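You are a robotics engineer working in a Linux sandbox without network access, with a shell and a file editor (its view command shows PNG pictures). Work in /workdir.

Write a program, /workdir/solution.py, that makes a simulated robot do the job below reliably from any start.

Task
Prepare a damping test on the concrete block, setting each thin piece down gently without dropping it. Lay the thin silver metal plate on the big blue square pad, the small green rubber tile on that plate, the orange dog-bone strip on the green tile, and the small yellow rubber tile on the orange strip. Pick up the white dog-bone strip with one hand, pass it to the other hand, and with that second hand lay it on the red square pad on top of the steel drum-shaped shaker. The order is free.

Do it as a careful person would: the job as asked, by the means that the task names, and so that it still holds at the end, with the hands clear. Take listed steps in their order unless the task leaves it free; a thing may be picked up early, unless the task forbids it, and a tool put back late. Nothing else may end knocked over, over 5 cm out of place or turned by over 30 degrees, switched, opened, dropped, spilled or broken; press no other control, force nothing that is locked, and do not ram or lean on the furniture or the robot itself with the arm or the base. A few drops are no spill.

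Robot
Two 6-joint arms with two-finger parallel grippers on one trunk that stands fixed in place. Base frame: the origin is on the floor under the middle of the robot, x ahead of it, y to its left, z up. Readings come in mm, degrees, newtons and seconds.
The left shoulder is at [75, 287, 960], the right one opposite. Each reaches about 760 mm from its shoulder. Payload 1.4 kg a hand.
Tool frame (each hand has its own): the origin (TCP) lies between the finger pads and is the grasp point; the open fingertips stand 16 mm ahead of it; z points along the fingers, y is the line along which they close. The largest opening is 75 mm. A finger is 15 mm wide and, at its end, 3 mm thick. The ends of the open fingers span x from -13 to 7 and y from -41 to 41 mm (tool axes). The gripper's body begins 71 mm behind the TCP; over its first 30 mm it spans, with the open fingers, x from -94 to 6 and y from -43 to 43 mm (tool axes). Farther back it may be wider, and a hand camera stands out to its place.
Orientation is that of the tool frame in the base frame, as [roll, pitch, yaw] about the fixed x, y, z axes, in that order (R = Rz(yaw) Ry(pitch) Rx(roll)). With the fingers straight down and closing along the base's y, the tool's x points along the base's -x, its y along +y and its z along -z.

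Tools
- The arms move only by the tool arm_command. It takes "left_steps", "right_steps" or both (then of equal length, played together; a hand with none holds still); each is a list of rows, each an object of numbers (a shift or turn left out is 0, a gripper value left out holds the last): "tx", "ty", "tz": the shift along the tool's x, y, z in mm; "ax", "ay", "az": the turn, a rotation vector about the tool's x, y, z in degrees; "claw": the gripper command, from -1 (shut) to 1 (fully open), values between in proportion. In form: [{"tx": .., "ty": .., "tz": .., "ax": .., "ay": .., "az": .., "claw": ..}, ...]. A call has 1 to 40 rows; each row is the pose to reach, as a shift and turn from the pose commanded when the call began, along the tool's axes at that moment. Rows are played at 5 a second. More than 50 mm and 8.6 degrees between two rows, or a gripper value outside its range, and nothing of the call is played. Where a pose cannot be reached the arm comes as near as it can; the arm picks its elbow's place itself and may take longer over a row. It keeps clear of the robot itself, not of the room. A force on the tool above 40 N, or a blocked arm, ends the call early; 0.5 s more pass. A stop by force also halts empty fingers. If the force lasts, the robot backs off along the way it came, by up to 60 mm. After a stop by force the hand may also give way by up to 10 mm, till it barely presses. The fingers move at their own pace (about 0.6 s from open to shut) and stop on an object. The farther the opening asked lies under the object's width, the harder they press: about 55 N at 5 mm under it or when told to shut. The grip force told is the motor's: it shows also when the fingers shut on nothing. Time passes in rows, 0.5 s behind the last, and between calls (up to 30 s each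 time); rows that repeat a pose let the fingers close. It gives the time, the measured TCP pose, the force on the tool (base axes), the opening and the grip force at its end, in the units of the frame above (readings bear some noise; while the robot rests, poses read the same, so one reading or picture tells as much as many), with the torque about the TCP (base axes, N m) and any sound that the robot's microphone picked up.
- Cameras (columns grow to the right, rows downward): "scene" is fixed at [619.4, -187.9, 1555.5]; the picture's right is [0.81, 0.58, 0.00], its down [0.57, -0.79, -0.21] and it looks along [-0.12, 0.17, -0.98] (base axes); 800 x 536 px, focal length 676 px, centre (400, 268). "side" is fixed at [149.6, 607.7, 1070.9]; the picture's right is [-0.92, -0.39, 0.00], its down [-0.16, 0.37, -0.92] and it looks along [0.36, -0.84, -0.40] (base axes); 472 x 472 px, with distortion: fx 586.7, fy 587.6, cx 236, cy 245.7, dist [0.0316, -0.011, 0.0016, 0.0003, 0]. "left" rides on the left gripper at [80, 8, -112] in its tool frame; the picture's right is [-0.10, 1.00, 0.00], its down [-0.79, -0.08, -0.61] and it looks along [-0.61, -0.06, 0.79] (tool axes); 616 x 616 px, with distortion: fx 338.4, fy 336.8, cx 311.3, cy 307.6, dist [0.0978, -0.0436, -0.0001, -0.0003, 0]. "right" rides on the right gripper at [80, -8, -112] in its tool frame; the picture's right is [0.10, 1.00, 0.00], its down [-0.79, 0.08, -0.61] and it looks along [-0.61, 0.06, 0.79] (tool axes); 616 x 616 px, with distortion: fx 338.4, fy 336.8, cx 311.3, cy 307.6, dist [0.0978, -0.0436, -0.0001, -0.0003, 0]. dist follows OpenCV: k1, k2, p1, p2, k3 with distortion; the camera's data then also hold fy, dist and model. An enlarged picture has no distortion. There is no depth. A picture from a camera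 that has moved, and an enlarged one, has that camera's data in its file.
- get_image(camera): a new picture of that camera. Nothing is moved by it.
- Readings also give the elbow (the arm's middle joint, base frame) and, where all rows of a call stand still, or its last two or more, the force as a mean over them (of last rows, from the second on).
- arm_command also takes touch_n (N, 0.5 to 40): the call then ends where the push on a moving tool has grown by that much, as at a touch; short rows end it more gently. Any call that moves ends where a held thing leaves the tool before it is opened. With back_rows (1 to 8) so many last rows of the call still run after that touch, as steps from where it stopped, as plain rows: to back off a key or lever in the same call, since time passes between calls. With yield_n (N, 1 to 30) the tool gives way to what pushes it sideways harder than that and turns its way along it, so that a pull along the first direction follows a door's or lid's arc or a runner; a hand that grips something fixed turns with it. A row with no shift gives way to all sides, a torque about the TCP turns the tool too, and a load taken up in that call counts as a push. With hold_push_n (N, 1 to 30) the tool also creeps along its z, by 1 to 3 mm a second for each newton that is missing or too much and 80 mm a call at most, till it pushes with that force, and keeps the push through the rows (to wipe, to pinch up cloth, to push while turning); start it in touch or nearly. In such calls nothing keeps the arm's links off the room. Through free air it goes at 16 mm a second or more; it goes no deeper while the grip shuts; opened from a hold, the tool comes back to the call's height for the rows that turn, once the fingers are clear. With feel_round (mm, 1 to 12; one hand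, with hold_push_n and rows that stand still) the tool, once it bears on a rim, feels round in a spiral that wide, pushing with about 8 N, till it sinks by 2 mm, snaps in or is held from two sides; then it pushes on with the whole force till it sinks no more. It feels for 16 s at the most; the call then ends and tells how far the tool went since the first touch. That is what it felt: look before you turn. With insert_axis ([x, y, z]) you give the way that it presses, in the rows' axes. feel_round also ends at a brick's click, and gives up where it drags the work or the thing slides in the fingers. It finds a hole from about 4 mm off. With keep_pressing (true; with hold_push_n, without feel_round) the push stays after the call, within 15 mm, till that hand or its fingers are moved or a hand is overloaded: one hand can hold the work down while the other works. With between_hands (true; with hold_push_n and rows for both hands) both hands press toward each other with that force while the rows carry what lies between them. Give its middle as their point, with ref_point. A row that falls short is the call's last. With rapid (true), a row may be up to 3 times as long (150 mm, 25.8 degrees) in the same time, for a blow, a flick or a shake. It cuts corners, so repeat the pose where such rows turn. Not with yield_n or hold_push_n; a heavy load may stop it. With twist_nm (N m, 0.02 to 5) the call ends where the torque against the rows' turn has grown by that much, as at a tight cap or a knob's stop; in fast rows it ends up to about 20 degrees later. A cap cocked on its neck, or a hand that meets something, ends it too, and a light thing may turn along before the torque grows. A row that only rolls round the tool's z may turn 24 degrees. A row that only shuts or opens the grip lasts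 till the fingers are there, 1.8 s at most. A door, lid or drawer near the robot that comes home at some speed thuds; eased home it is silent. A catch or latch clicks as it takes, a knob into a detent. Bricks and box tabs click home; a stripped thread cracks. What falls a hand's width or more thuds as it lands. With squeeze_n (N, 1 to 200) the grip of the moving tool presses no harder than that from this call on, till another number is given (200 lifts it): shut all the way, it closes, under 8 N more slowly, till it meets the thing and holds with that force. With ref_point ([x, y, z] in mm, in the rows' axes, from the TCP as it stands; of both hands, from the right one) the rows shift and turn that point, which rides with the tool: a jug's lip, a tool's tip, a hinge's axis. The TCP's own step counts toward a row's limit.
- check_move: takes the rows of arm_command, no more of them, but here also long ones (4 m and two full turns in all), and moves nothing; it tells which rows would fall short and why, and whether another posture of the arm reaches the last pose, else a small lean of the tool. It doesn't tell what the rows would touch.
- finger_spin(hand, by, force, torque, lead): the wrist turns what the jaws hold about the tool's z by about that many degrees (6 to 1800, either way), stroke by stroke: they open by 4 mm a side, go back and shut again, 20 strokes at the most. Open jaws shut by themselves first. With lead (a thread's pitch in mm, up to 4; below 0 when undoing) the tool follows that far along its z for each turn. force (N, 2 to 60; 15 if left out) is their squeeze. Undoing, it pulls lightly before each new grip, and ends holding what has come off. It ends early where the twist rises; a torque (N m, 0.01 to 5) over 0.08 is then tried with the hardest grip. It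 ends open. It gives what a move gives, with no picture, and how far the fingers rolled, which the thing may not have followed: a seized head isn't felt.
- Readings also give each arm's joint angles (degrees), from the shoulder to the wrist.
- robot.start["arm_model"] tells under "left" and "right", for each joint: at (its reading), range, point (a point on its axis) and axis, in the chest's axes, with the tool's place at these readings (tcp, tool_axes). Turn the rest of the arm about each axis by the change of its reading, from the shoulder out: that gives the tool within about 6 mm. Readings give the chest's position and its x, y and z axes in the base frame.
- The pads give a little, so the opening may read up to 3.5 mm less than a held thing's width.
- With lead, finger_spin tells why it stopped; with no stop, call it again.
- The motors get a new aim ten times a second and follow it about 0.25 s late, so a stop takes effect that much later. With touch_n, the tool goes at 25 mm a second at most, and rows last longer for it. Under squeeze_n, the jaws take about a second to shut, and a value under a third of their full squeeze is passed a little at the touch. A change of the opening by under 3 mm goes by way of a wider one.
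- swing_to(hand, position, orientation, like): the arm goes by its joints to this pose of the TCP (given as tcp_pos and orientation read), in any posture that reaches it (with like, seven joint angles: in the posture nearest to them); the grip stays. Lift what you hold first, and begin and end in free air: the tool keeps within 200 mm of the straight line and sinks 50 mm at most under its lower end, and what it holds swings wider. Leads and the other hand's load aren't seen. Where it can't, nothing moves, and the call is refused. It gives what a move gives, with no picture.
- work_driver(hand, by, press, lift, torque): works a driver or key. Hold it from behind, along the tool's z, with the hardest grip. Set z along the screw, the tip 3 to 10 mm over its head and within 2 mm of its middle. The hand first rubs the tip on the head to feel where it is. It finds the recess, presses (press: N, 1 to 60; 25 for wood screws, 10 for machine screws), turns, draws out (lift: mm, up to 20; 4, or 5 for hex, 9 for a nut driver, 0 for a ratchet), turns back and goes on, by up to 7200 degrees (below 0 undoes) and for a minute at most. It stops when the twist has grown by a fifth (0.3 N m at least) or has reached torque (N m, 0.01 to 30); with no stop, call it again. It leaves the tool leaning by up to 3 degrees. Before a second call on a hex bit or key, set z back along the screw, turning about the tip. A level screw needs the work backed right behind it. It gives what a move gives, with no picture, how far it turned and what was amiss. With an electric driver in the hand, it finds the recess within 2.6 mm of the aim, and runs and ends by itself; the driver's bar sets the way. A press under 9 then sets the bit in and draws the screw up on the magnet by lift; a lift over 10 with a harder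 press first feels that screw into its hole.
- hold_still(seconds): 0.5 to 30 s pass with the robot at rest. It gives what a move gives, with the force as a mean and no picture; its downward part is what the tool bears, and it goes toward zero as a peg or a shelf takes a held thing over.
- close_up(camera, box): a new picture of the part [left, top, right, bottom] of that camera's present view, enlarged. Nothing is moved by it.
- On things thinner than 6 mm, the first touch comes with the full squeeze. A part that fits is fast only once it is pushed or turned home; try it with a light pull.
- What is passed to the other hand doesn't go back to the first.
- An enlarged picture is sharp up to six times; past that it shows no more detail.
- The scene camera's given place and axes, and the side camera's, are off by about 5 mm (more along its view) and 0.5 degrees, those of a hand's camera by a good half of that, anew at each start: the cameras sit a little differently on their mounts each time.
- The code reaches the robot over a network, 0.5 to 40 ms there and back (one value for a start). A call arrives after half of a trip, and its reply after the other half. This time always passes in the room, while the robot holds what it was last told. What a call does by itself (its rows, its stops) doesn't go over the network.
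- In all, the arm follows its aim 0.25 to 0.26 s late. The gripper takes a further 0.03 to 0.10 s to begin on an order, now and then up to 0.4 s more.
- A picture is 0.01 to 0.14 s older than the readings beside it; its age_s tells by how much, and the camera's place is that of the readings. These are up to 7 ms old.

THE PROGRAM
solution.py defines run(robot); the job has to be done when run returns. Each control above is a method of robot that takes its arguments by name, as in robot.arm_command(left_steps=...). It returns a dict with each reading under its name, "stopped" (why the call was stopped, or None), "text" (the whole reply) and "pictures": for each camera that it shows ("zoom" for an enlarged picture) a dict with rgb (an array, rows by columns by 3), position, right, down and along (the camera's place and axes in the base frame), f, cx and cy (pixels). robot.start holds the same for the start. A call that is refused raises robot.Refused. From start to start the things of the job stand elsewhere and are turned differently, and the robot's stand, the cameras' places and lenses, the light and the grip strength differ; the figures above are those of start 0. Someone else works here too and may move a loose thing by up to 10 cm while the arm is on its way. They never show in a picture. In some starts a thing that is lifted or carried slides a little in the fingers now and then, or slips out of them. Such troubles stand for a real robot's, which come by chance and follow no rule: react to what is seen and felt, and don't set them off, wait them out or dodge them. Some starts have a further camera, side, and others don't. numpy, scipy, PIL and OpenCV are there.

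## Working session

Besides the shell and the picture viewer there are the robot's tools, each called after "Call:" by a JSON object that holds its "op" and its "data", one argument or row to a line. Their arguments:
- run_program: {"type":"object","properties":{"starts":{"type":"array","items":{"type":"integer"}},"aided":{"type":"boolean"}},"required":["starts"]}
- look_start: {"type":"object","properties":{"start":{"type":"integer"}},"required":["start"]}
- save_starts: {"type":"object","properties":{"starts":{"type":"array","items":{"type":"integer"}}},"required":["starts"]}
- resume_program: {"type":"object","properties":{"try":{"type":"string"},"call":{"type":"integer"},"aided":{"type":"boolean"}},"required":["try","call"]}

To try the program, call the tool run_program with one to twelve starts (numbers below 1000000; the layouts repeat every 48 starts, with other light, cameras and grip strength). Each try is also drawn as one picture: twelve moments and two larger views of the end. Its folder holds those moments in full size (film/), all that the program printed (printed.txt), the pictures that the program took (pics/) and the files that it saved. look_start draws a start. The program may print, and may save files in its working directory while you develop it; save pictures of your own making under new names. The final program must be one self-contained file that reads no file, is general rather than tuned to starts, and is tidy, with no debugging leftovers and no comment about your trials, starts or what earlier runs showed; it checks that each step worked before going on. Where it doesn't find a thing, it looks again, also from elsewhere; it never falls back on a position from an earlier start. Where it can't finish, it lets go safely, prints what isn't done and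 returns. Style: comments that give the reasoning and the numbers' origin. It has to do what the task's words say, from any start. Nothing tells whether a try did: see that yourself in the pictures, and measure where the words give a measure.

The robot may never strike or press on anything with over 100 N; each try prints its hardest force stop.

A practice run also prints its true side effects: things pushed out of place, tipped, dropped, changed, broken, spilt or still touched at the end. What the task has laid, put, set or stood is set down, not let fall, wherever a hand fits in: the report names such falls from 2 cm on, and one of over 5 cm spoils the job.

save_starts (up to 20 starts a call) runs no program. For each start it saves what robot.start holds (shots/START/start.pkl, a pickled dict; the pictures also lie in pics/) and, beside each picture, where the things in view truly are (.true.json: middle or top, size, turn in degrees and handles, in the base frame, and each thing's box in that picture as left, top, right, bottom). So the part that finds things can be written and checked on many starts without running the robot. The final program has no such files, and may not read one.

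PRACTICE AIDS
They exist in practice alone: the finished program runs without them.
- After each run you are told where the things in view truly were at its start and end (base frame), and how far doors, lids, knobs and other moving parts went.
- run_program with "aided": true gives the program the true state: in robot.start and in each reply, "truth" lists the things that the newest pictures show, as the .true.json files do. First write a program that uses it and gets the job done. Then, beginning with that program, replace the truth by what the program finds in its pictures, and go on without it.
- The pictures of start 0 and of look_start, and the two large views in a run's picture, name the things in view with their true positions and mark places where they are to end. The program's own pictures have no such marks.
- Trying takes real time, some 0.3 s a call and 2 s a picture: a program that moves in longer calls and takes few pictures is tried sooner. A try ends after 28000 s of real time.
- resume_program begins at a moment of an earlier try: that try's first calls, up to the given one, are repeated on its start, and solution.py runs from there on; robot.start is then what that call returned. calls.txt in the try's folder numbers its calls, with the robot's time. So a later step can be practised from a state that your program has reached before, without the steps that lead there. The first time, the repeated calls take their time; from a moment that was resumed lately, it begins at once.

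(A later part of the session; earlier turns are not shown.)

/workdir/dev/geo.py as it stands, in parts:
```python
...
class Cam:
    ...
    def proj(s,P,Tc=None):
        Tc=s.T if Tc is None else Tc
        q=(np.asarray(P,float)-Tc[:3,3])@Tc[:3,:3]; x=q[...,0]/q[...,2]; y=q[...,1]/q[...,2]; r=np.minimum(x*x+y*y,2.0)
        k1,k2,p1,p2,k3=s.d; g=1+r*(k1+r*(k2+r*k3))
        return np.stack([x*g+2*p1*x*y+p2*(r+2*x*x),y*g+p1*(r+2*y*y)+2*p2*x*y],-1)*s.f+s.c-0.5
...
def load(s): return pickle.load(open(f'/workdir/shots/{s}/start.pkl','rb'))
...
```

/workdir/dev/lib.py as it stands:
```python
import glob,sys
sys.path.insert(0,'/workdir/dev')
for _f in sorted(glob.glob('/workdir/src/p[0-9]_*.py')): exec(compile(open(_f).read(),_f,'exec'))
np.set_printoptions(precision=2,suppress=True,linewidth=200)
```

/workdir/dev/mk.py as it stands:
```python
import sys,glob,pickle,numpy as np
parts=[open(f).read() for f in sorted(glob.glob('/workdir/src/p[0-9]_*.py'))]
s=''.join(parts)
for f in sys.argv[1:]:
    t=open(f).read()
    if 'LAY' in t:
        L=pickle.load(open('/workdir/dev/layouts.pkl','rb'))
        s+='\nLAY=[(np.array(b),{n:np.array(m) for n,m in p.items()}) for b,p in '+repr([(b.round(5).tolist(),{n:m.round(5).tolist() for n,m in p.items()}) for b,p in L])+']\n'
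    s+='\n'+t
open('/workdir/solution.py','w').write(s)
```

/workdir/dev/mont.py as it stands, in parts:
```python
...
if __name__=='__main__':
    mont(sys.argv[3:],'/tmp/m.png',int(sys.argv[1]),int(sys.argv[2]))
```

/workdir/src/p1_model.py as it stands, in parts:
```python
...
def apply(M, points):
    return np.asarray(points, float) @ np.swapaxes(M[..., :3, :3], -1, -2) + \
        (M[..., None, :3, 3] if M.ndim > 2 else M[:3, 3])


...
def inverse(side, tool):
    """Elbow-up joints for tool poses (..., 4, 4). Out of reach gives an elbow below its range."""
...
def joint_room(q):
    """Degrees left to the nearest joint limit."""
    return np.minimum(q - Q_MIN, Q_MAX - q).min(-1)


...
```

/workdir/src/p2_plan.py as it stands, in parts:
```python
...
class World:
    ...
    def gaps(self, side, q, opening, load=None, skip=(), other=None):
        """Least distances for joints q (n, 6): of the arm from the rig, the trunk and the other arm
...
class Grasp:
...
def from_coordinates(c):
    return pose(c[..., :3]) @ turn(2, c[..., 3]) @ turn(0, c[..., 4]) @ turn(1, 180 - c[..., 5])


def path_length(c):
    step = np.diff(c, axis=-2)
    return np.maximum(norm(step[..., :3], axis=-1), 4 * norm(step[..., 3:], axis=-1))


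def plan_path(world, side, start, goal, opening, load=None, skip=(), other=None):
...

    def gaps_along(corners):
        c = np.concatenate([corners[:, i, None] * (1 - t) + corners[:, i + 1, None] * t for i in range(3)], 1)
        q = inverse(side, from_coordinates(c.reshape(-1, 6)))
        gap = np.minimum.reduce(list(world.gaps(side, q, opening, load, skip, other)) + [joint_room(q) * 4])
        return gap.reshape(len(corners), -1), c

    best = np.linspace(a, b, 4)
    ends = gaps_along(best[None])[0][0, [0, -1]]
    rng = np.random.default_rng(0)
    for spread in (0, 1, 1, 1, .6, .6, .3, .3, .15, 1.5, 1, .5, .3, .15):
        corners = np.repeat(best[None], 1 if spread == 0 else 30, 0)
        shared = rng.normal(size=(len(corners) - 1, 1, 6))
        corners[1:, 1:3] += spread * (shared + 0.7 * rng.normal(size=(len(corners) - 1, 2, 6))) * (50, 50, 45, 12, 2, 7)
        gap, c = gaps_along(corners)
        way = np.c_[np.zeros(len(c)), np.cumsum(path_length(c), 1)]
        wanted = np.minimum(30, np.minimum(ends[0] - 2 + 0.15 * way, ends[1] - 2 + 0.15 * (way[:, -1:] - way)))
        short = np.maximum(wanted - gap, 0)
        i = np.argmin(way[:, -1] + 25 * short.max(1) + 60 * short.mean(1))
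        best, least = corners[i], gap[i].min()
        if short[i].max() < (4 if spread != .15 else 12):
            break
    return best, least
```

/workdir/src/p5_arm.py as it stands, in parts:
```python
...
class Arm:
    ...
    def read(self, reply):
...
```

```bash
cd /workdir; python3 - <<'E'
s=open('src/p2_plan.py').read()
a=s.index("    def gaps_along(corners):"); 
s=s[:a]+'''    def gaps_along(corners):
        c = np.concatenate([corners[:, i, None] * (1 - t) + corners[:, i + 1, None] * t for i in range(3)], 1)
        q = inverse(side, from_coordinates(c.reshape(-1, 6)))
        gap = np.stack(world.gaps(side, q, opening, load, skip, other) + (joint_room(q) * 4,))
        return gap.reshape(5, len(corners), -1), c

    best = np.linspace(a, b, 4)
    ends = gaps_along(best[None])[0][:, :, [0, -1], None]
    rng = np.random.default_rng(0)
    for spread in (0, 1, 1, 1, .6, .6, .3, .3, .15, 1.5, 1, .5, .3, .15):
        corners = np.repeat(best[None], 1 if spread == 0 else 30, 0)
        shared = rng.normal(size=(len(corners) - 1, 1, 6))
        corners[1:, 1:3] += spread * (shared + 0.7 * rng.normal(size=(len(corners) - 1, 2, 6))) * (50, 50, 45, 12, 2, 7)
        gap, c = gaps_along(corners)
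        way = np.c_[np.zeros(len(c)), np.cumsum(path_length(c), 1)]
        wanted = np.minimum(30, np.minimum(ends[:, :, 0] + 0.15 * way, ends[:, :, 1] + 0.15 * (way[:, -1:] - way)) - 2)
        short = np.maximum(wanted - gap, 0).max(0)
        i = np.argmin(way[:, -1] + 25 * short.max(1) + 60 * short.mean(1))
        best, least = corners[i], gap[:4, i].min()
        if short[i].max() < (4 if spread != .15 else 12):
            break
    return best, least
'''
open('src/p2_plan.py','w').write(s)
E
python3 dev/mk.py exp/collect.py
```

```text
(no output)
```

Call:
{"op": "run_program", "data": {
  "starts": [0,3,7,12],
  "aided": true
}}

```text
start 0: the program ran to its end; ended at 47 s after 37 calls; force stops 0; side effects: none; picture: runs/007_start0/film.png
truly, at the start (base frame, mm): shim middle [492.0, -228.0, 551.0], turned -49.0 degrees; impact pad middle [463.0, -42.0, 560.0], turned -89.0 degrees; rubber sample middle [474.0, 92.0, 558.0], turned -91.0 degrees; tensile coupon middle [610.0, 25.0, 553.0], turned 8.0 degrees; tensile coupon middle [571.0, 107.0, 553.0], turned -8.0 degrees; impact pad middle [670.0, -170.0, 896.0], turned -90.0 degrees; rubber sample middle [535.0, -25.0, 580.0], turned -90.0 degrees; specimen shaker table middle [673.0, -174.0, 868.0], slid to -0.0 (shut -5.0, open 5.0)
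truly, at the end (base frame, mm): shim middle [492.0, -228.0, 551.0], turned -49.0 degrees; impact pad middle [463.0, -42.0, 560.0], turned -89.0 degrees; rubber sample middle [474.0, 92.0, 558.0], turned -91.0 degrees; tensile coupon middle [610.0, 25.0, 553.0], turned 8.0 degrees; tensile coupon middle [571.0, 107.0, 553.0], turned -8.0 degrees; impact pad middle [670.0, -170.0, 896.0], turned -90.0 degrees; rubber sample middle [535.0, -25.0, 580.0], turned -90.0 degrees; specimen shaker table middle [673.0, -174.0, 868.0], slid to -0.0 (shut -5.0, open 5.0); grey blower air hose middle [832.0, -194.0, 627.0]; grey cooling blower speed dial middle [827.0, -115.0, 590.0], turned to 0.0 degrees (shut 0.0, open 100.0)
truly, parts that move: specimen shaker table slides from -5 (shut) to 5 (open) mm: -0 at the start, -0 to -0 on the way, -0 at the end; grey cooling blower speed dial turns from 0 (shut) to 100 (open) degrees: 0 at the start, 0 to 0 on the way, 0 at the end; sweep controller power switch turns from 0 (shut) to 44 (open) degrees: -0 at the start, -0 to -0 on the way, -0 at the end; sweep controller level dial turns from 0 (shut) to 100 (open) degrees: 0 at the start, 0 to 0 on the way, 0 at the end; sweep controller start button slides from 0 (shut) to 3 (open) mm: -0 at the start, -0 to -0 on the way, -0 at the end
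layout 0
white left {'name': 'white', 'heading': 0, 'along': -47, 'tilt': np.float64(15.0), 'lean': 0, 'skew': 0, 'width': 24, 'opening': 37, 'height': 0.0, 'cost': np.float64(0.0)}
 go left least 88 len 435 cpu 0.0 None [-0.09 -0.43 -0.59  0.84  0.1  -0.18]
 go left least 34 len 65 cpu 0.0 None [-0.09 -0.5   0.2   0.31  0.05 -0.18]
 go left least 34 len 55 cpu 0.0 None [-0.14  0.88 -0.46 -0.31  0.01 -0.14]
orange left {'name': 'orange', 'heading': 0, 'along': -8, 'tilt': np.float64(35.0), 'lean': -8, 'skew': 0, 'width': 8.0, 'opening': 21.0, 'height': 0.0, 'cost': np.float64(0.16428571428571428)}
 go left least 12 len 115 cpu 0.0 None [ 0.18 -1.21  1.74 -0.69 -0.25  0.08]
 go left least 12 len 65 cpu 0.0 None [ 0.17 -1.7   2.38 -0.9  -0.32  0.08]
 go left least 12 len 55 cpu 0.0 None [ 0.04  0.75 -0.27 -0.54 -0.28  0.  ]
yellow left {'name': 'yellow', 'heading': 90, 'along': -7, 'tilt': np.float64(50.0), 'lean': 0, 'skew': 0, 'width': 44, 'opening': 57, 'height': 4.0, 'cost': np.float64(0.1575)}
 go left least 12 len 334 cpu 0.6 None [-0.17  0.85 -0.58  0.94  0.38 -0.4 ]
 go left least 24 len 65 cpu 0.0 None [-0.24 -0.69 -0.08  1.31  0.38 -0.49]
 go left least 24 len 55 cpu 0.0 None [-0.21  0.75 -0.41 -0.1   0.34 -0.45]
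plate right {'name': 'plate', 'heading': 0, 'along': 0, 'tilt': np.float64(30.0), 'lean': 0, 'skew': 0, 'width': 30, 'opening': 43, 'height': 0.0, 'cost': np.float64(0.2)}
 go left least 24 len 436 cpu 0.0 None [-0.13  0.81 -0.15  0.16  0.34  0.07]
 go right least 9 len 400 cpu 0.0 None [ 0.28 -0.71  0.36  0.45  0.29 -0.41]
 go right least 9 len 65 cpu 0.0 None [ 0.28 -0.46  0.17  0.4   0.29 -0.23]
 go right least 9 len 55 cpu 0.0 None [ 0.22  0.84 -0.39 -0.28  0.26 -0.26]
green right {'name': 'green', 'heading': 90, 'along': 0, 'tilt': np.float64(35.0), 'lean': 0, 'skew': 0, 'width': 44, 'opening': 57, 'height': 4.0, 'cost': np.float64(0.05)}
 go right least 9 len 379 cpu 0.7 None [-0.12 -0.31 -0.51  0.33 -0.13  0.34]
 go right least 29 len 65 cpu 0.0 None [ 0.01 -0.72  0.33  0.42 -0.17  0.34]
 go right least 33 len 55 cpu 0.0 None [ 0.08  0.93 -0.58 -0.22 -0.12  0.28]
 go right least 33 len 516 cpu 0.9 None [ 0.45 -0.44  0.28 -0.43 -0.44  0.44]

start 3: the program ran to its end; ended at 51 s after 37 calls; force stops 0; side effects: none; picture: runs/007_start3/film.png
truly, at the start (base frame, mm): shim middle [440.0, -192.0, 551.0], turned -118.0 degrees; impact pad middle [405.0, -56.0, 560.0], turned 179.0 degrees; rubber sample middle [434.0, 29.0, 558.0], turned 142.0 degrees; tensile coupon middle [550.0, 35.0, 553.0], turned 0.0 degrees; tensile coupon middle [603.0, 103.0, 553.0], turned 172.0 degrees; impact pad middle [620.0, -170.0, 896.0], turned -90.0 degrees; rubber sample middle [485.0, -25.0, 580.0], turned -90.0 degrees; specimen shaker table middle [623.0, -174.0, 868.0], slid to -0.0 (shut -5.0, open 5.0)
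truly, at the end (base frame, mm): shim middle [440.0, -192.0, 551.0], turned -118.0 degrees; impact pad middle [405.0, -56.0, 560.0], turned 179.0 degrees; rubber sample middle [434.0, 29.0, 558.0], turned 142.0 degrees; tensile coupon middle [550.0, 35.0, 553.0], turned 0.0 degrees; tensile coupon middle [603.0, 103.0, 553.0], turned 172.0 degrees; impact pad middle [620.0, -170.0, 896.0], turned -90.0 degrees; rubber sample middle [485.0, -25.0, 580.0], turned -90.0 degrees; specimen shaker table middle [623.0, -174.0, 868.0], slid to -0.0 (shut -5.0, open 5.0); grey blower air hose middle [782.0, -194.0, 627.0]; grey cooling blower speed dial middle [777.0, -115.0, 590.0], turned to 0.0 degrees (shut 0.0, open 100.0)
truly, parts that move: specimen shaker table slides from -5 (shut) to 5 (open) mm: -0 at the start, -0 to -0 on the way, -0 at the end; grey cooling blower speed dial turns from 0 (shut) to 100 (open) degrees: 0 at the start, 0 to 0 on the way, 0 at the end; right aileron turns from -20 (shut) to 20 (open) degrees: -0 at the start, -0 to -0 on the way, -0 at the end; sweep controller power switch turns from 0 (shut) to 44 (open) degrees: -0 at the start, -0 to -0 on the way, -0 at the end; sweep controller level dial turns from 0 (shut) to 100 (open) degrees: 0 at the start, 0 to 0 on the way, 0 at the end
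layout 3
white left {'name': 'white', 'heading': 180, 'along': -47, 'tilt': np.float64(20.0), 'lean': 0, 'skew': 0, 'width': 24, 'opening': 37, 'height': 0.0, 'cost': np.float64(0.0125)}
 go left least 48 len 454 cpu 0.1 None [-0.09 -0.56  0.06  0.49 -0.07 -0.36]
 go left least 45 len 65 cpu 0.0 None [-0.13 -0.62  0.07  0.85 -0.02 -0.42]
 go left least 45 len 55 cpu 0.0 None [ 0.01  1.71 -1.78  0.26 -0.05 -0.29]
orange left {'name': 'orange', 'heading': 0, 'along': -47, 'tilt': np.float64(15.0), 'lean': 0, 'skew': 0, 'width': 24, 'opening': 37, 'height': 0.0, 'cost': np.float64(0.0)}
 go left least 15 len 92 cpu 0.1 None [ 0.08  0.4   1.28 -0.9  -0.27  0.07]
 go left least 7 len 65 cpu 0.0 None [ 0.01 -1.2   1.34 -0.33 -0.33 -0.06]
 go left least 7 len 55 cpu 0.0 None [ 0.02 -0.33  1.68 -1.63 -0.28 -0.04]
yellow left {'name': 'yellow', 'heading': 90, 'along': -7, 'tilt': np.float64(50.0), 'lean': 0, 'skew': 0, 'width': 44, 'opening': 57, 'height': 4.0, 'cost': np.float64(0.1575)}
 go left least 15 len 383 cpu 0.4 None [ 0.23 -0.72  0.21  0.53 -0.5  -0.19]
 go left least 24 len 65 cpu 0.0 None [ 0.03 -0.68  0.15  0.76 -0.24 -0.31]
 go left least 24 len 55 cpu 0.0 None [ 0.01  0.97 -1.07  0.16 -0.28 -0.29]
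plate right {'name': 'plate', 'heading': 180, 'along': 0, 'tilt': np.float64(30.0), 'lean': 0, 'skew': 0, 'width': 30, 'opening': 43, 'height': 0.0, 'cost': np.float64(0.2)}
 go left least 24 len 404 cpu 0.0 None [-0.29  0.64  0.17 -0.06  0.39 -0.28]
 go right least 2 len 377 cpu 0.0 None [ 0.3  -0.61  0.3   0.29 -0.42  0.36]
 go right least 2 len 65 cpu 0.0 None [ 0.22 -0.54  0.26  0.48 -0.51  0.28]
 go right least 2 len 55 cpu 0.0 None [ 0.23  0.87 -0.28 -0.71 -0.5   0.25]
green right {'name': 'green', 'heading': 180, 'along': 0, 'tilt': np.float64(25.0), 'lean': 0, 'skew': 0, 'width': 44, 'opening': 57, 'height': 4.0, 'cost': np.float64(0.025)}
 go right least 2 len 402 cpu 0.8 None [-0.14 -1.18  1.26 -0.57 -0.14 -0.24]
 go right least 28 len 65 cpu 0.0 None [-0.05 -0.9   0.77  0.16 -0.1  -0.12]
 go right least 32 len 55 cpu 0.0 None [-0.15  0.95 -0.78 -0.25 -0.09 -0.17]
 go right least 32 len 510 cpu 1.1 None [ 0.22 -0.51  0.23 -0.19 -0.58  0.1 ]

start 7: the program ran to its end; ended at 53 s after 37 calls; force stops 0; side effects: none; picture: runs/007_start7/film.png
truly, at the start (base frame, mm): shim middle [401.0, -214.0, 551.0], turned -81.0 degrees; impact pad middle [410.0, -35.0, 560.0], turned -90.0 degrees; rubber sample middle [406.0, 43.0, 558.0], turned -35.0 degrees; tensile coupon middle [580.0, 29.0, 553.0], turned -4.0 degrees; tensile coupon middle [490.0, 61.0, 553.0], turned 94.0 degrees; impact pad middle [620.0, -170.0, 896.0], turned -90.0 degrees; rubber sample middle [485.0, -25.0, 580.0], turned -90.0 degrees; specimen shaker table middle [623.0, -174.0, 868.0], slid to -0.0 (shut -5.0, open 5.0)
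truly, at the end (base frame, mm): shim middle [401.0, -214.0, 551.0], turned -81.0 degrees; impact pad middle [410.0, -35.0, 560.0], turned -90.0 degrees; rubber sample middle [436.0, 41.0, 558.0], turned -31.0 degrees; tensile coupon middle [580.0, 29.0, 553.0], turned -4.0 degrees; tensile coupon middle [490.0, 61.0, 553.0], turned 94.0 degrees; impact pad middle [620.0, -170.0, 896.0], turned -90.0 degrees; rubber sample middle [485.0, -25.0, 580.0], turned -90.0 degrees; specimen shaker table middle [623.0, -174.0, 868.0], slid to -0.0 (shut -5.0, open 5.0); grey blower air hose middle [782.0, -194.0, 627.0]; grey cooling blower speed dial middle [777.0, -115.0, 590.0], turned to 0.0 degrees (shut 0.0, open 100.0)
truly, parts that move: specimen shaker table slides from -5 (shut) to 5 (open) mm: -0 at the start, -0 to -0 on the way, -0 at the end; grey cooling blower speed dial turns from 0 (shut) to 100 (open) degrees: 0 at the start, 0 to 0 on the way, 0 at the end; sweep controller power switch turns from 0 (shut) to 44 (open) degrees: -0 at the start, -0 to -0 on the way, -0 at the end; sweep controller level dial turns from 0 (shut) to 100 (open) degrees: 0 at the start, 0 to 0 on the way, 0 at the end; sweep controller start button slides from 0 (shut) to 3 (open) mm: -0 at the start, -0 to -0 on the way, -0 at the end
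layout 7
white left {'name': 'white', 'heading': 180, 'along': -47, 'tilt': np.float64(15.0), 'lean': 0, 'skew': 0, 'width': 24, 'opening': 37, 'height': 0.0, 'cost': np.float64(0.0)}
 go left least 79 len 414 cpu 0.0 None [-0.29 -0.95  0.77 -0.37  0.52 -0.21]
 go left least 45 len 65 cpu 0.0 None [-0.14 -0.8   0.49  0.19  0.29 -0.16]
 go left least 45 len 55 cpu 0.0 None [-0.13  0.61 -0.01 -0.68  0.39 -0.24]
orange left {'name': 'orange', 'heading': 0, 'along': -47, 'tilt': np.float64(25.0), 'lean': 0, 'skew': 0, 'width': 24, 'opening': 37, 'height': 0.0, 'cost': np.float64(0.025)}
 go left least 12 len 335 cpu 0.9 None [ 0.23 -0.92  0.78 -0.59 -0.36  0.62]
 go left least 12 len 65 cpu 0.0 None [ 0.21 -0.84  0.49  0.39 -0.38  0.27]
 go left least 12 len 55 cpu 0.0 None [ 0.23  0.76 -0.19 -0.55 -0.43  0.38]
yellow left {'name': 'yellow', 'heading': 90, 'along': -7, 'tilt': np.float64(50.0), 'lean': 0, 'skew': 0, 'width': 44, 'opening': 57, 'height': 4.0, 'cost': np.float64(0.1575)}
 go left least 12 len 392 cpu 0.5 None [ 0.28 -0.69  0.12  0.56 -0.55 -0.2 ]
 go left least 24 len 65 cpu 0.0 None [ 0.18 -0.68  0.16  0.77 -0.4  -0.22]
 go left least 24 len 55 cpu 0.0 None [ 0.32  0.86 -0.47 -0.4  -0.55 -0.11]
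plate right {'name': 'plate', 'heading': 180, 'along': 0, 'tilt': np.float64(0.0), 'lean': 0, 'skew': 0, 'width': 30, 'opening': 43, 'height': 0.0, 'cost': np.float64(0.0)}
 go left least 24 len 406 cpu 0.1 None [-0.39  0.51  0.42 -0.24  0.32 -0.49]
 go right least 34 len 396 cpu 0.1 None [ 0.56 -0.43  0.05  0.62 -0.15  0.36]
 go right least 34 len 65 cpu 0.0 None [ 0.28 -0.46 -0.15  0.83 -0.05  0.18]
 go right least 34 len 55 cpu 0.0 None [ 0.1   0.83 -0.29 -0.43 -0.08  0.  ]
green right {'name': 'green', 'heading': 90, 'along': 0, 'tilt': np.float64(15.0), 'lean': 0, 'skew': 0, 'width': 44, 'opening': 57, 'height': 4.0, 'cost': np.float64(0.0)}
 go right least 34 len 317 cpu 0.6 None [-0.18 -0.88  0.68 -0.45  0.32 -0.34]
 go right least 33 len 65 cpu 0.0 None [-0.08 -0.82  0.51  0.27  0.29 -0.27]
 go right least 33 len 55 cpu 0.0 None [-0.11  0.8  -0.48 -0.47  0.31 -0.29]
 go right least 30 len 496 cpu 1.0 None [ 0.22 -0.48  0.28 -0.18 -0.26  0.28]

start 12: the program ran to its end; ended at 46 s after 37 calls; force stops 0; side effects: none; picture: runs/007_start12/film.png
truly, at the start (base frame, mm): shim middle [469.0, -179.0, 551.0], turned -140.0 degrees; impact pad middle [446.0, -76.0, 560.0], turned 86.0 degrees; rubber sample middle [455.0, 107.0, 558.0], turned 118.0 degrees; tensile coupon middle [573.0, 135.0, 553.0], turned -4.0 degrees; tensile coupon middle [677.0, 185.0, 553.0], turned -7.0 degrees; impact pad middle [670.0, -70.0, 896.0], turned -90.0 degrees; rubber sample middle [535.0, 75.0, 580.0], turned -90.0 degrees; specimen shaker table middle [673.0, -74.0, 868.0], slid to -0.0 (shut -5.0, open 5.0)
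truly, at the end (base frame, mm): shim middle [469.0, -179.0, 551.0], turned -140.0 degrees; impact pad middle [446.0, -76.0, 560.0], turned 86.0 degrees; rubber sample middle [455.0, 107.0, 558.0], turned 118.0 degrees; tensile coupon middle [573.0, 135.0, 553.0], turned -4.0 degrees; tensile coupon middle [677.0, 185.0, 553.0], turned -7.0 degrees; impact pad middle [670.0, -70.0, 896.0], turned -90.0 degrees; rubber sample middle [535.0, 75.0, 580.0], turned -90.0 degrees; specimen shaker table middle [673.0, -74.0, 868.0], slid to -0.0 (shut -5.0, open 5.0); grey cooling blower speed dial middle [827.0, -15.0, 590.0], turned to 0.0 degrees (shut 0.0, open 100.0)
truly, parts that move: specimen shaker table slides from -5 (shut) to 5 (open) mm: -0 at the start, -0 to -0 on the way, -0 at the end; grey cooling blower speed dial turns from 0 (shut) to 100 (open) degrees: 0 at the start, 0 to 0 on the way, 0 at the end; right aileron turns from -20 (shut) to 20 (open) degrees: -0 at the start, -0 to -0 on the way, -0 at the end; sweep controller power switch turns from 0 (shut) to 44 (open) degrees: -0 at the start, -0 to -0 on the way, -0 at the end; sweep controller level dial turns from 0 (shut) to 100 (open) degrees: 0 at the start, 0 to 0 on the way, 0 at the end; sweep controller start button slides from 0 (shut) to 3 (open) mm: -0 at the start, -0 to -0 on the way, -0 at the end
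layout 12
white left {'name': 'white', 'heading': 0, 'along': -47, 'tilt': np.float64(30.0), 'lean': 0, 'skew': 0, 'width': 24, 'opening': 37, 'height': 0.0, 'cost': np.float64(0.0375)}
 go left least 53 len 479 cpu 0.0 None [-0.34 -1.01  1.07 -0.33  0.39 -0.45]
 go left least 40 len 65 cpu 0.0 None [-0.29 -0.96  0.68  0.31  0.34 -0.42]
 go left least 40 len 55 cpu 0.0 None [-0.12  1.11 -0.96 -0.24  0.27 -0.28]
orange left {'name': 'orange', 'heading': 0, 'along': -16, 'tilt': np.float64(15.0), 'lean': 0, 'skew': 0, 'width': 8.0, 'opening': 21.0, 'height': 0.0, 'cost': np.float64(0.0)}
 go left least 15 len 89 cpu 0.0 None [ 0.19  0.25  1.03 -0.59 -0.14  0.24]
 go left least 7 len 65 cpu 0.0 None [ 0.19 -1.1   1.18 -0.12 -0.17  0.28]
 go left least 7 len 55 cpu 0.1 None [ 0.11  0.68 -0.23 -0.39 -0.17  0.2 ]
yellow left {'name': 'yellow', 'heading': 90, 'along': -7, 'tilt': np.float64(50.0), 'lean': 0, 'skew': 0, 'width': 44, 'opening': 57, 'height': 4.0, 'cost': np.float64(0.1575)}
 go left least 15 len 384 cpu 0.3 None [ 0.21 -0.61  0.17  0.44 -0.49 -0.38]
 go left least 24 len 65 cpu 0.0 None [ 0.18 -0.88  0.32  0.86 -0.39 -0.33]
 go left least 24 len 55 cpu 0.0 None [ 0.19  0.75 -0.47 -0.24 -0.43 -0.28]
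plate right {'name': 'plate', 'heading': 180, 'along': 0, 'tilt': np.float64(10.0), 'lean': 0, 'skew': 0, 'width': 30, 'opening': 43, 'height': 0.0, 'cost': np.float64(0.06666666666666667)}
 go left least 24 len 409 cpu 0.0 None [-0.3   0.61  0.44 -0.33  0.31 -0.21]
 go right least 16 len 414 cpu 0.0 None [ 0.19 -0.72  0.25  0.24 -0.29  0.3 ]
 go right least 16 len 65 cpu 0.0 None [ 0.14 -0.97  0.95 -0.17 -0.19  0.25]
 go right least 16 len 55 cpu 0.0 None [ 0.17  0.81 -0.28 -0.63 -0.23  0.28]
green right {'name': 'green', 'heading': 270, 'along': 0, 'tilt': np.float64(25.0), 'lean': 0, 'skew': 0, 'width': 44, 'opening': 57, 'height': 4.0, 'cost': np.float64(0.025)}
 go right least 16 len 342 cpu 0.7 None [-0.17 -1.11  1.4  -1.12  0.29 -0.36]
 go right least 37 len 65 cpu 0.0 None [-0.12 -1.31  1.55 -0.44  0.29 -0.32]
 go right least 37 len 55 cpu 0.0 None [-0.16  0.61  0.27 -1.    0.38 -0.43]
 go right least 29 len 436 cpu 0.9 None [ 0.13 -0.58  0.23 -0.05 -0.25  0.17]
```

```bash
cd /workdir; ls runs/007_start0 runs/007_start0/pics | head -80; cat > dev/logs.py <<'E'
import pickle,cv2,numpy as np
def loadlog(d):
    L=pickle.load(open(f'/workdir/runs/{d}/log.pkl','rb'))
    for e in L['log']: e['pic']['rgb']=cv2.imdecode(e['pic']['rgb'],1)
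    return L
def sheet(ims,cols,h=None,out='/tmp/m.png',tags=None):
    if h: ims=[cv2.resize(i,(int(i.shape[1]*h/i.shape[0]),h),interpolation=cv2.INTER_AREA) for i in ims]
    H=max(i.shape[0] for i in ims); W=max(i.shape[1] for i in ims); cols=min(cols,len(ims))
    M=np.zeros((H*((len(ims)+cols-1)//cols),W*cols,3),np.uint8)
    for k,i in enumerate(ims):
        if i.ndim==2: i=np.dstack([i]*3)
        y,x=(k//cols)*H,(k%cols)*W; M[y:y+i.shape[0],x:x+i.shape[1]]=i
        if tags: cv2.putText(M,str(tags[k]),(x+3,y+14),0,0.5,(255,0,255),1)
    cv2.imwrite(out,M[...,::-1])
E
python3 - <<'E'
import sys; sys.path.insert(0,'/workdir/dev')
from logs import *
L=loadlog('007_start0')['log']
sheet([e['pic']['rgb'] for e in L[1:]],5,390,tags=[e['tag'] for e in L[1:]])
print({k:v for k,v in L[4]['pic'].items() if k!='rgb'}); print({k:v for k,v in L[5]['pic'].items() if k!='rgb'}); print(L[4]['arms']['left'])
E
```

```text
runs/007_start0:
calls.txt
film
film.png
log.pkl
pics
printed.txt
solution.py

runs/007_start0/pics:
000_left.json
000_left.png
000_right.json
000_right.png
000_scene.json
000_scene.png
000_side.json
000_side.png
001_zoom.json
001_zoom.png
002_zoom.json
002_zoom.png
003_zoom.json
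003_zoom.png
006_left.json
006_left.png
008_left.json
008_left.png
009_zoom.json
009_zoom.png
012_left.json
012_left.png
015_left.json
015_left.png
016_zoom.json
016_zoom.png
020_left.json
020_left.png
022_left.json
022_left.png
023_zoom.json
023_zoom.png
028_right.json
028_right.png
031_right.json
031_right.png
032_zoom.json
032_zoom.png
036_right.json
036_right.png
038_right.json
038_right.png
039_zoom.json
039_zoom.png
043_right.json
043_right.png
044_zoom.json
044_zoom.png
{'position': array([418.3, 134.8, 700.8]), 'right': array([0.2303, 0.9728, 0.0249]), 'down': array([ 0.5851, -0.1589,  0.7953]), 'along': array([ 0.7775, -0.1686, -0.6058]), 'f': 338.4, 'cx': 311.3, 'cy': 307.6, 'fy': 336.8, 'dist': array([ 0.0978, -0.0436, -0.0001, -0.0003,  0.    ]), 'model': 'radial', 'age_s': 0.054}
{'position': array([418.3, 134.8, 700.8]), 'right': array([0.2303, 0.9728, 0.0249]), 'down': array([ 0.5851, -0.1589,  0.7953]), 'along': array([ 0.7775, -0.1686, -0.6058]), 'f': 756.0, 'cx': 314.9, 'cy': 539.2, 'age_s': 0.023}
{'reading': array([[-9.56758672e-01,  1.37444546e-01,  2.56362713e-01,
         5.22300000e+02],
       [ 1.32761237e-01,  9.90509463e-01, -3.55732662e-02,
         1.13000000e+02],
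       [-2.58819045e-01,  1.17961196e-16, -9.65925826e-01,
         6.15600000e+02],
       [ 0.00000000e+00,  0.00000000e+00,  0.00000000e+00,
         1.00000000e+00]]), 'command': array([[-9.56525938e-01,  1.39169896e-01,  2.56300353e-01,
         5.22269553e+02],
       [ 1.34427797e-01,  9.90268519e-01, -3.60198197e-02,
         1.13848452e+02],
       [-2.58819045e-01,  0.00000000e+00, -9.65925826e-01,
         6.12266547e+02],
       [ 0.00000000e+00,  0.00000000e+00,  0.00000000e+00,
         1.00000000e+00]]), 'opening': 37.0}
```

View /tmp/m.png

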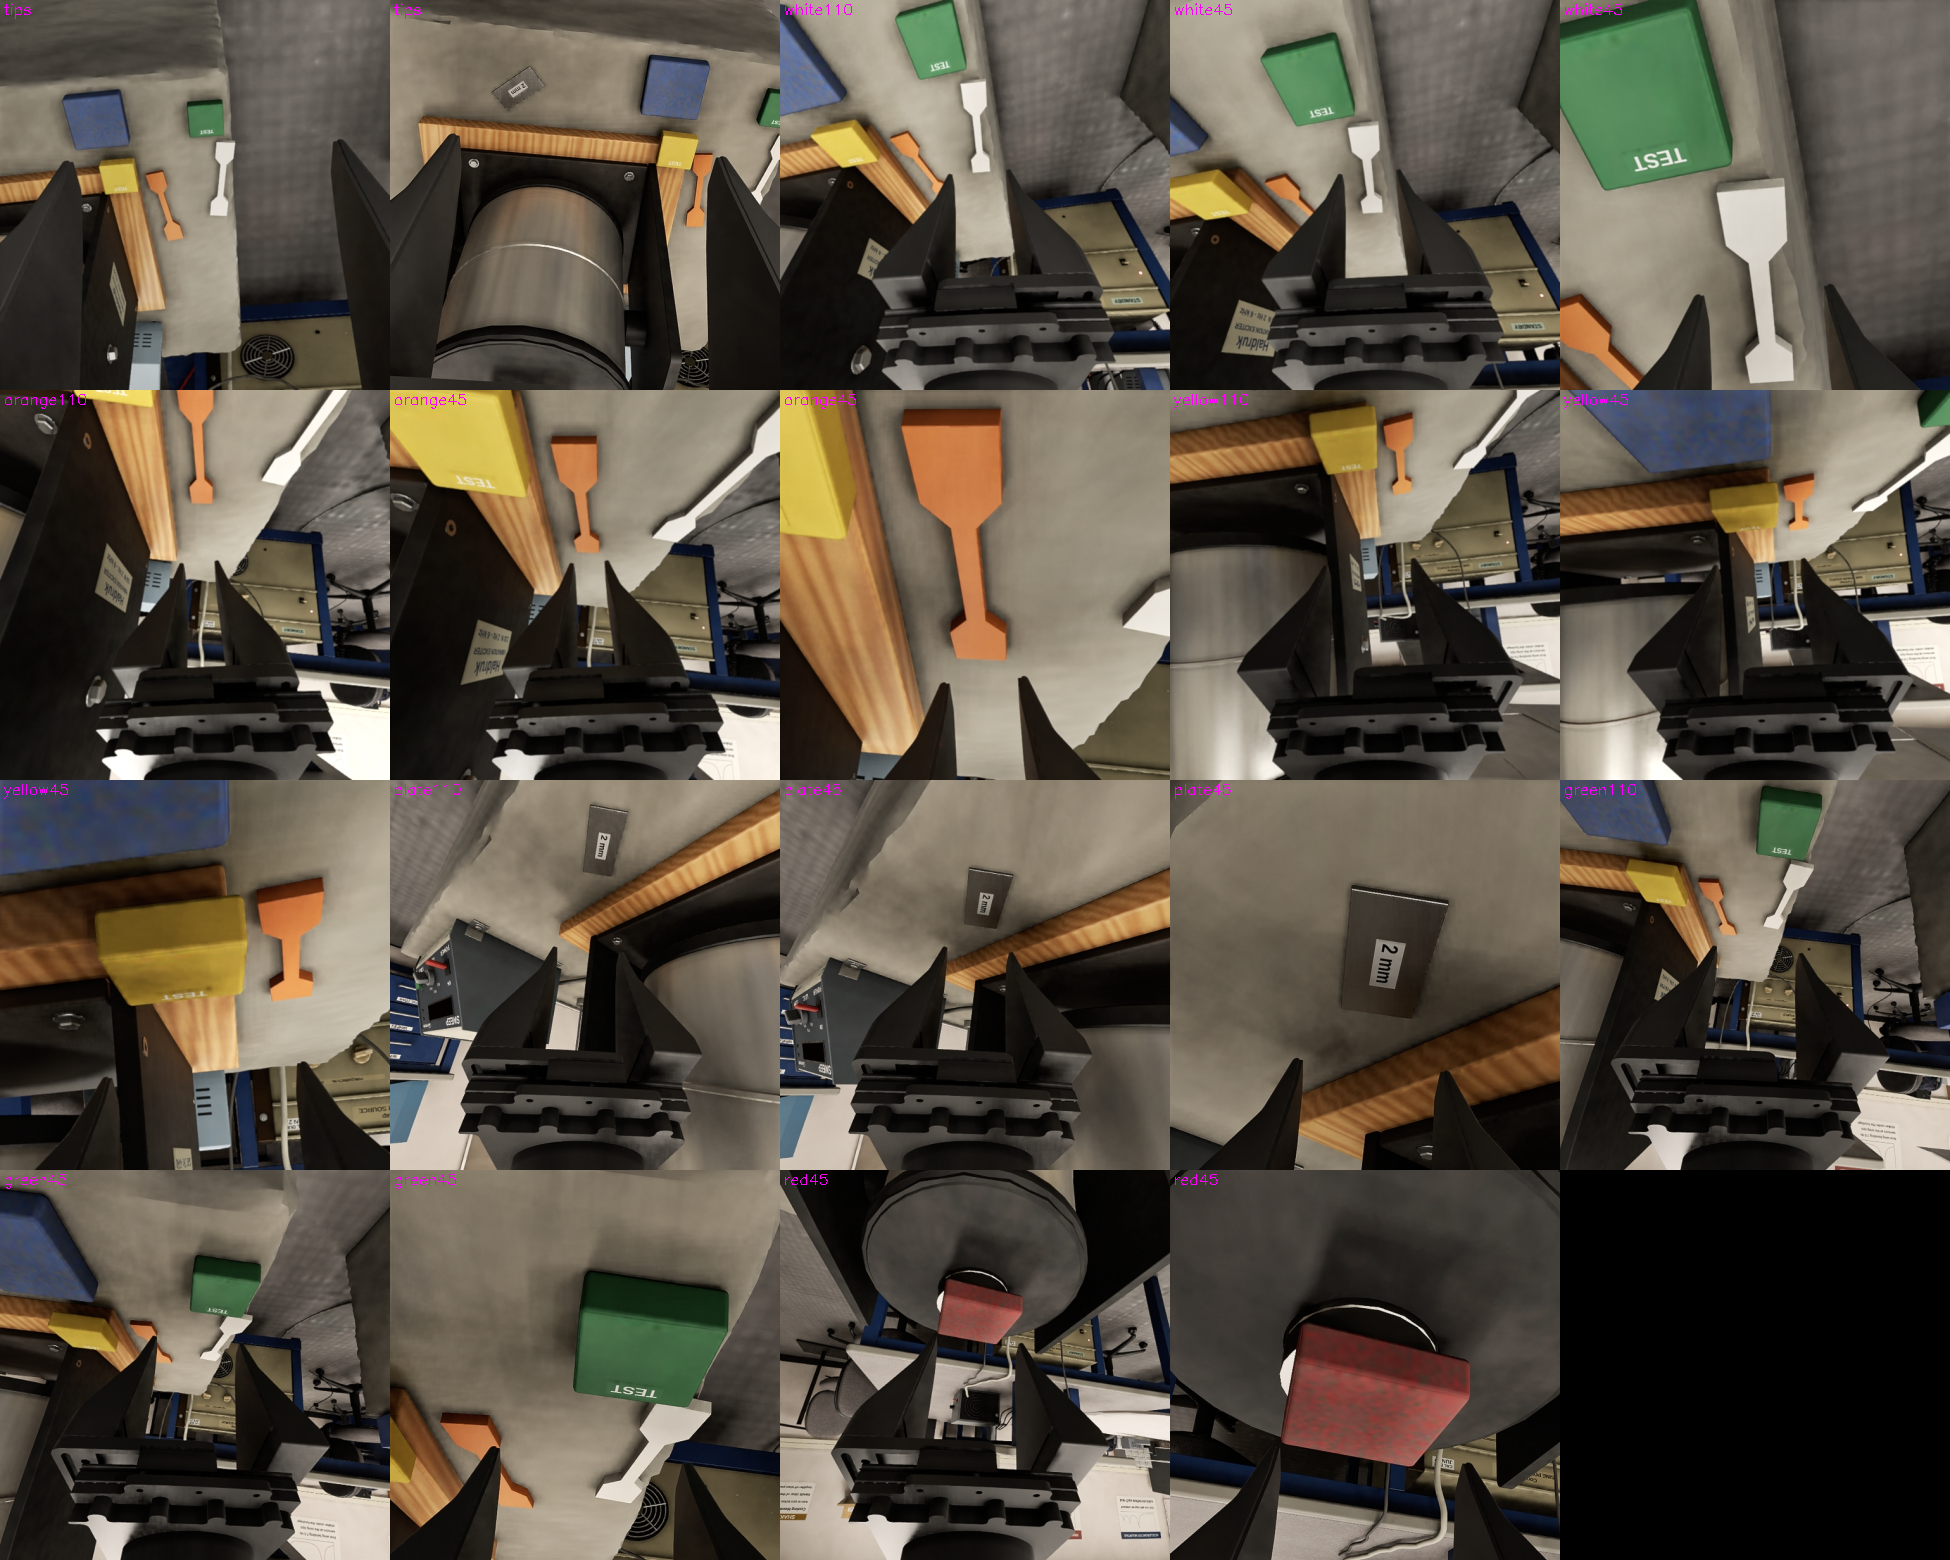

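```bash
cd /workdir; python3 - <<'E'
import sys; sys.path.insert(0,'/workdir/dev')
from logs import *
from lib import *
import geo
ims=[];tags=[]
for s,ids in ((0,(5,8,14)),(3,(5,14,17)),(7,(5,8,14)),(12,(5,14,17))):
    L=loadlog(f'007_start{s}')['log']
    for i in ids:
        e=L[i]; im=e['pic']['rgb']; c=geo.Cam(e['pic']); a=e['arms'][e['cam']]; w=a['opening']/2
        im=(255*(im/255.)**0.6).astype(np.uint8)
        im=cv2.resize(im,None,fx=2,fy=2,interpolation=cv2.INTER_CUBIC)
        for P in ([7,w,16],[7,-w,16],[7,w+3,16],[7,-w-3,16],[-4,w,16],[-4,-w,16]):
            u=(c.proj(apply(a['reading'],P))+.5)*2; cv2.circle(im,tuple(u.astype(int)),2,(255,0,0),-1)
        ims.append(im[820:,300:940]); tags.append(f'{s} {e["tag"]} {e["cam"]}')
sheet(ims,3,tags=tags)
E
```

```text
(no output)
```

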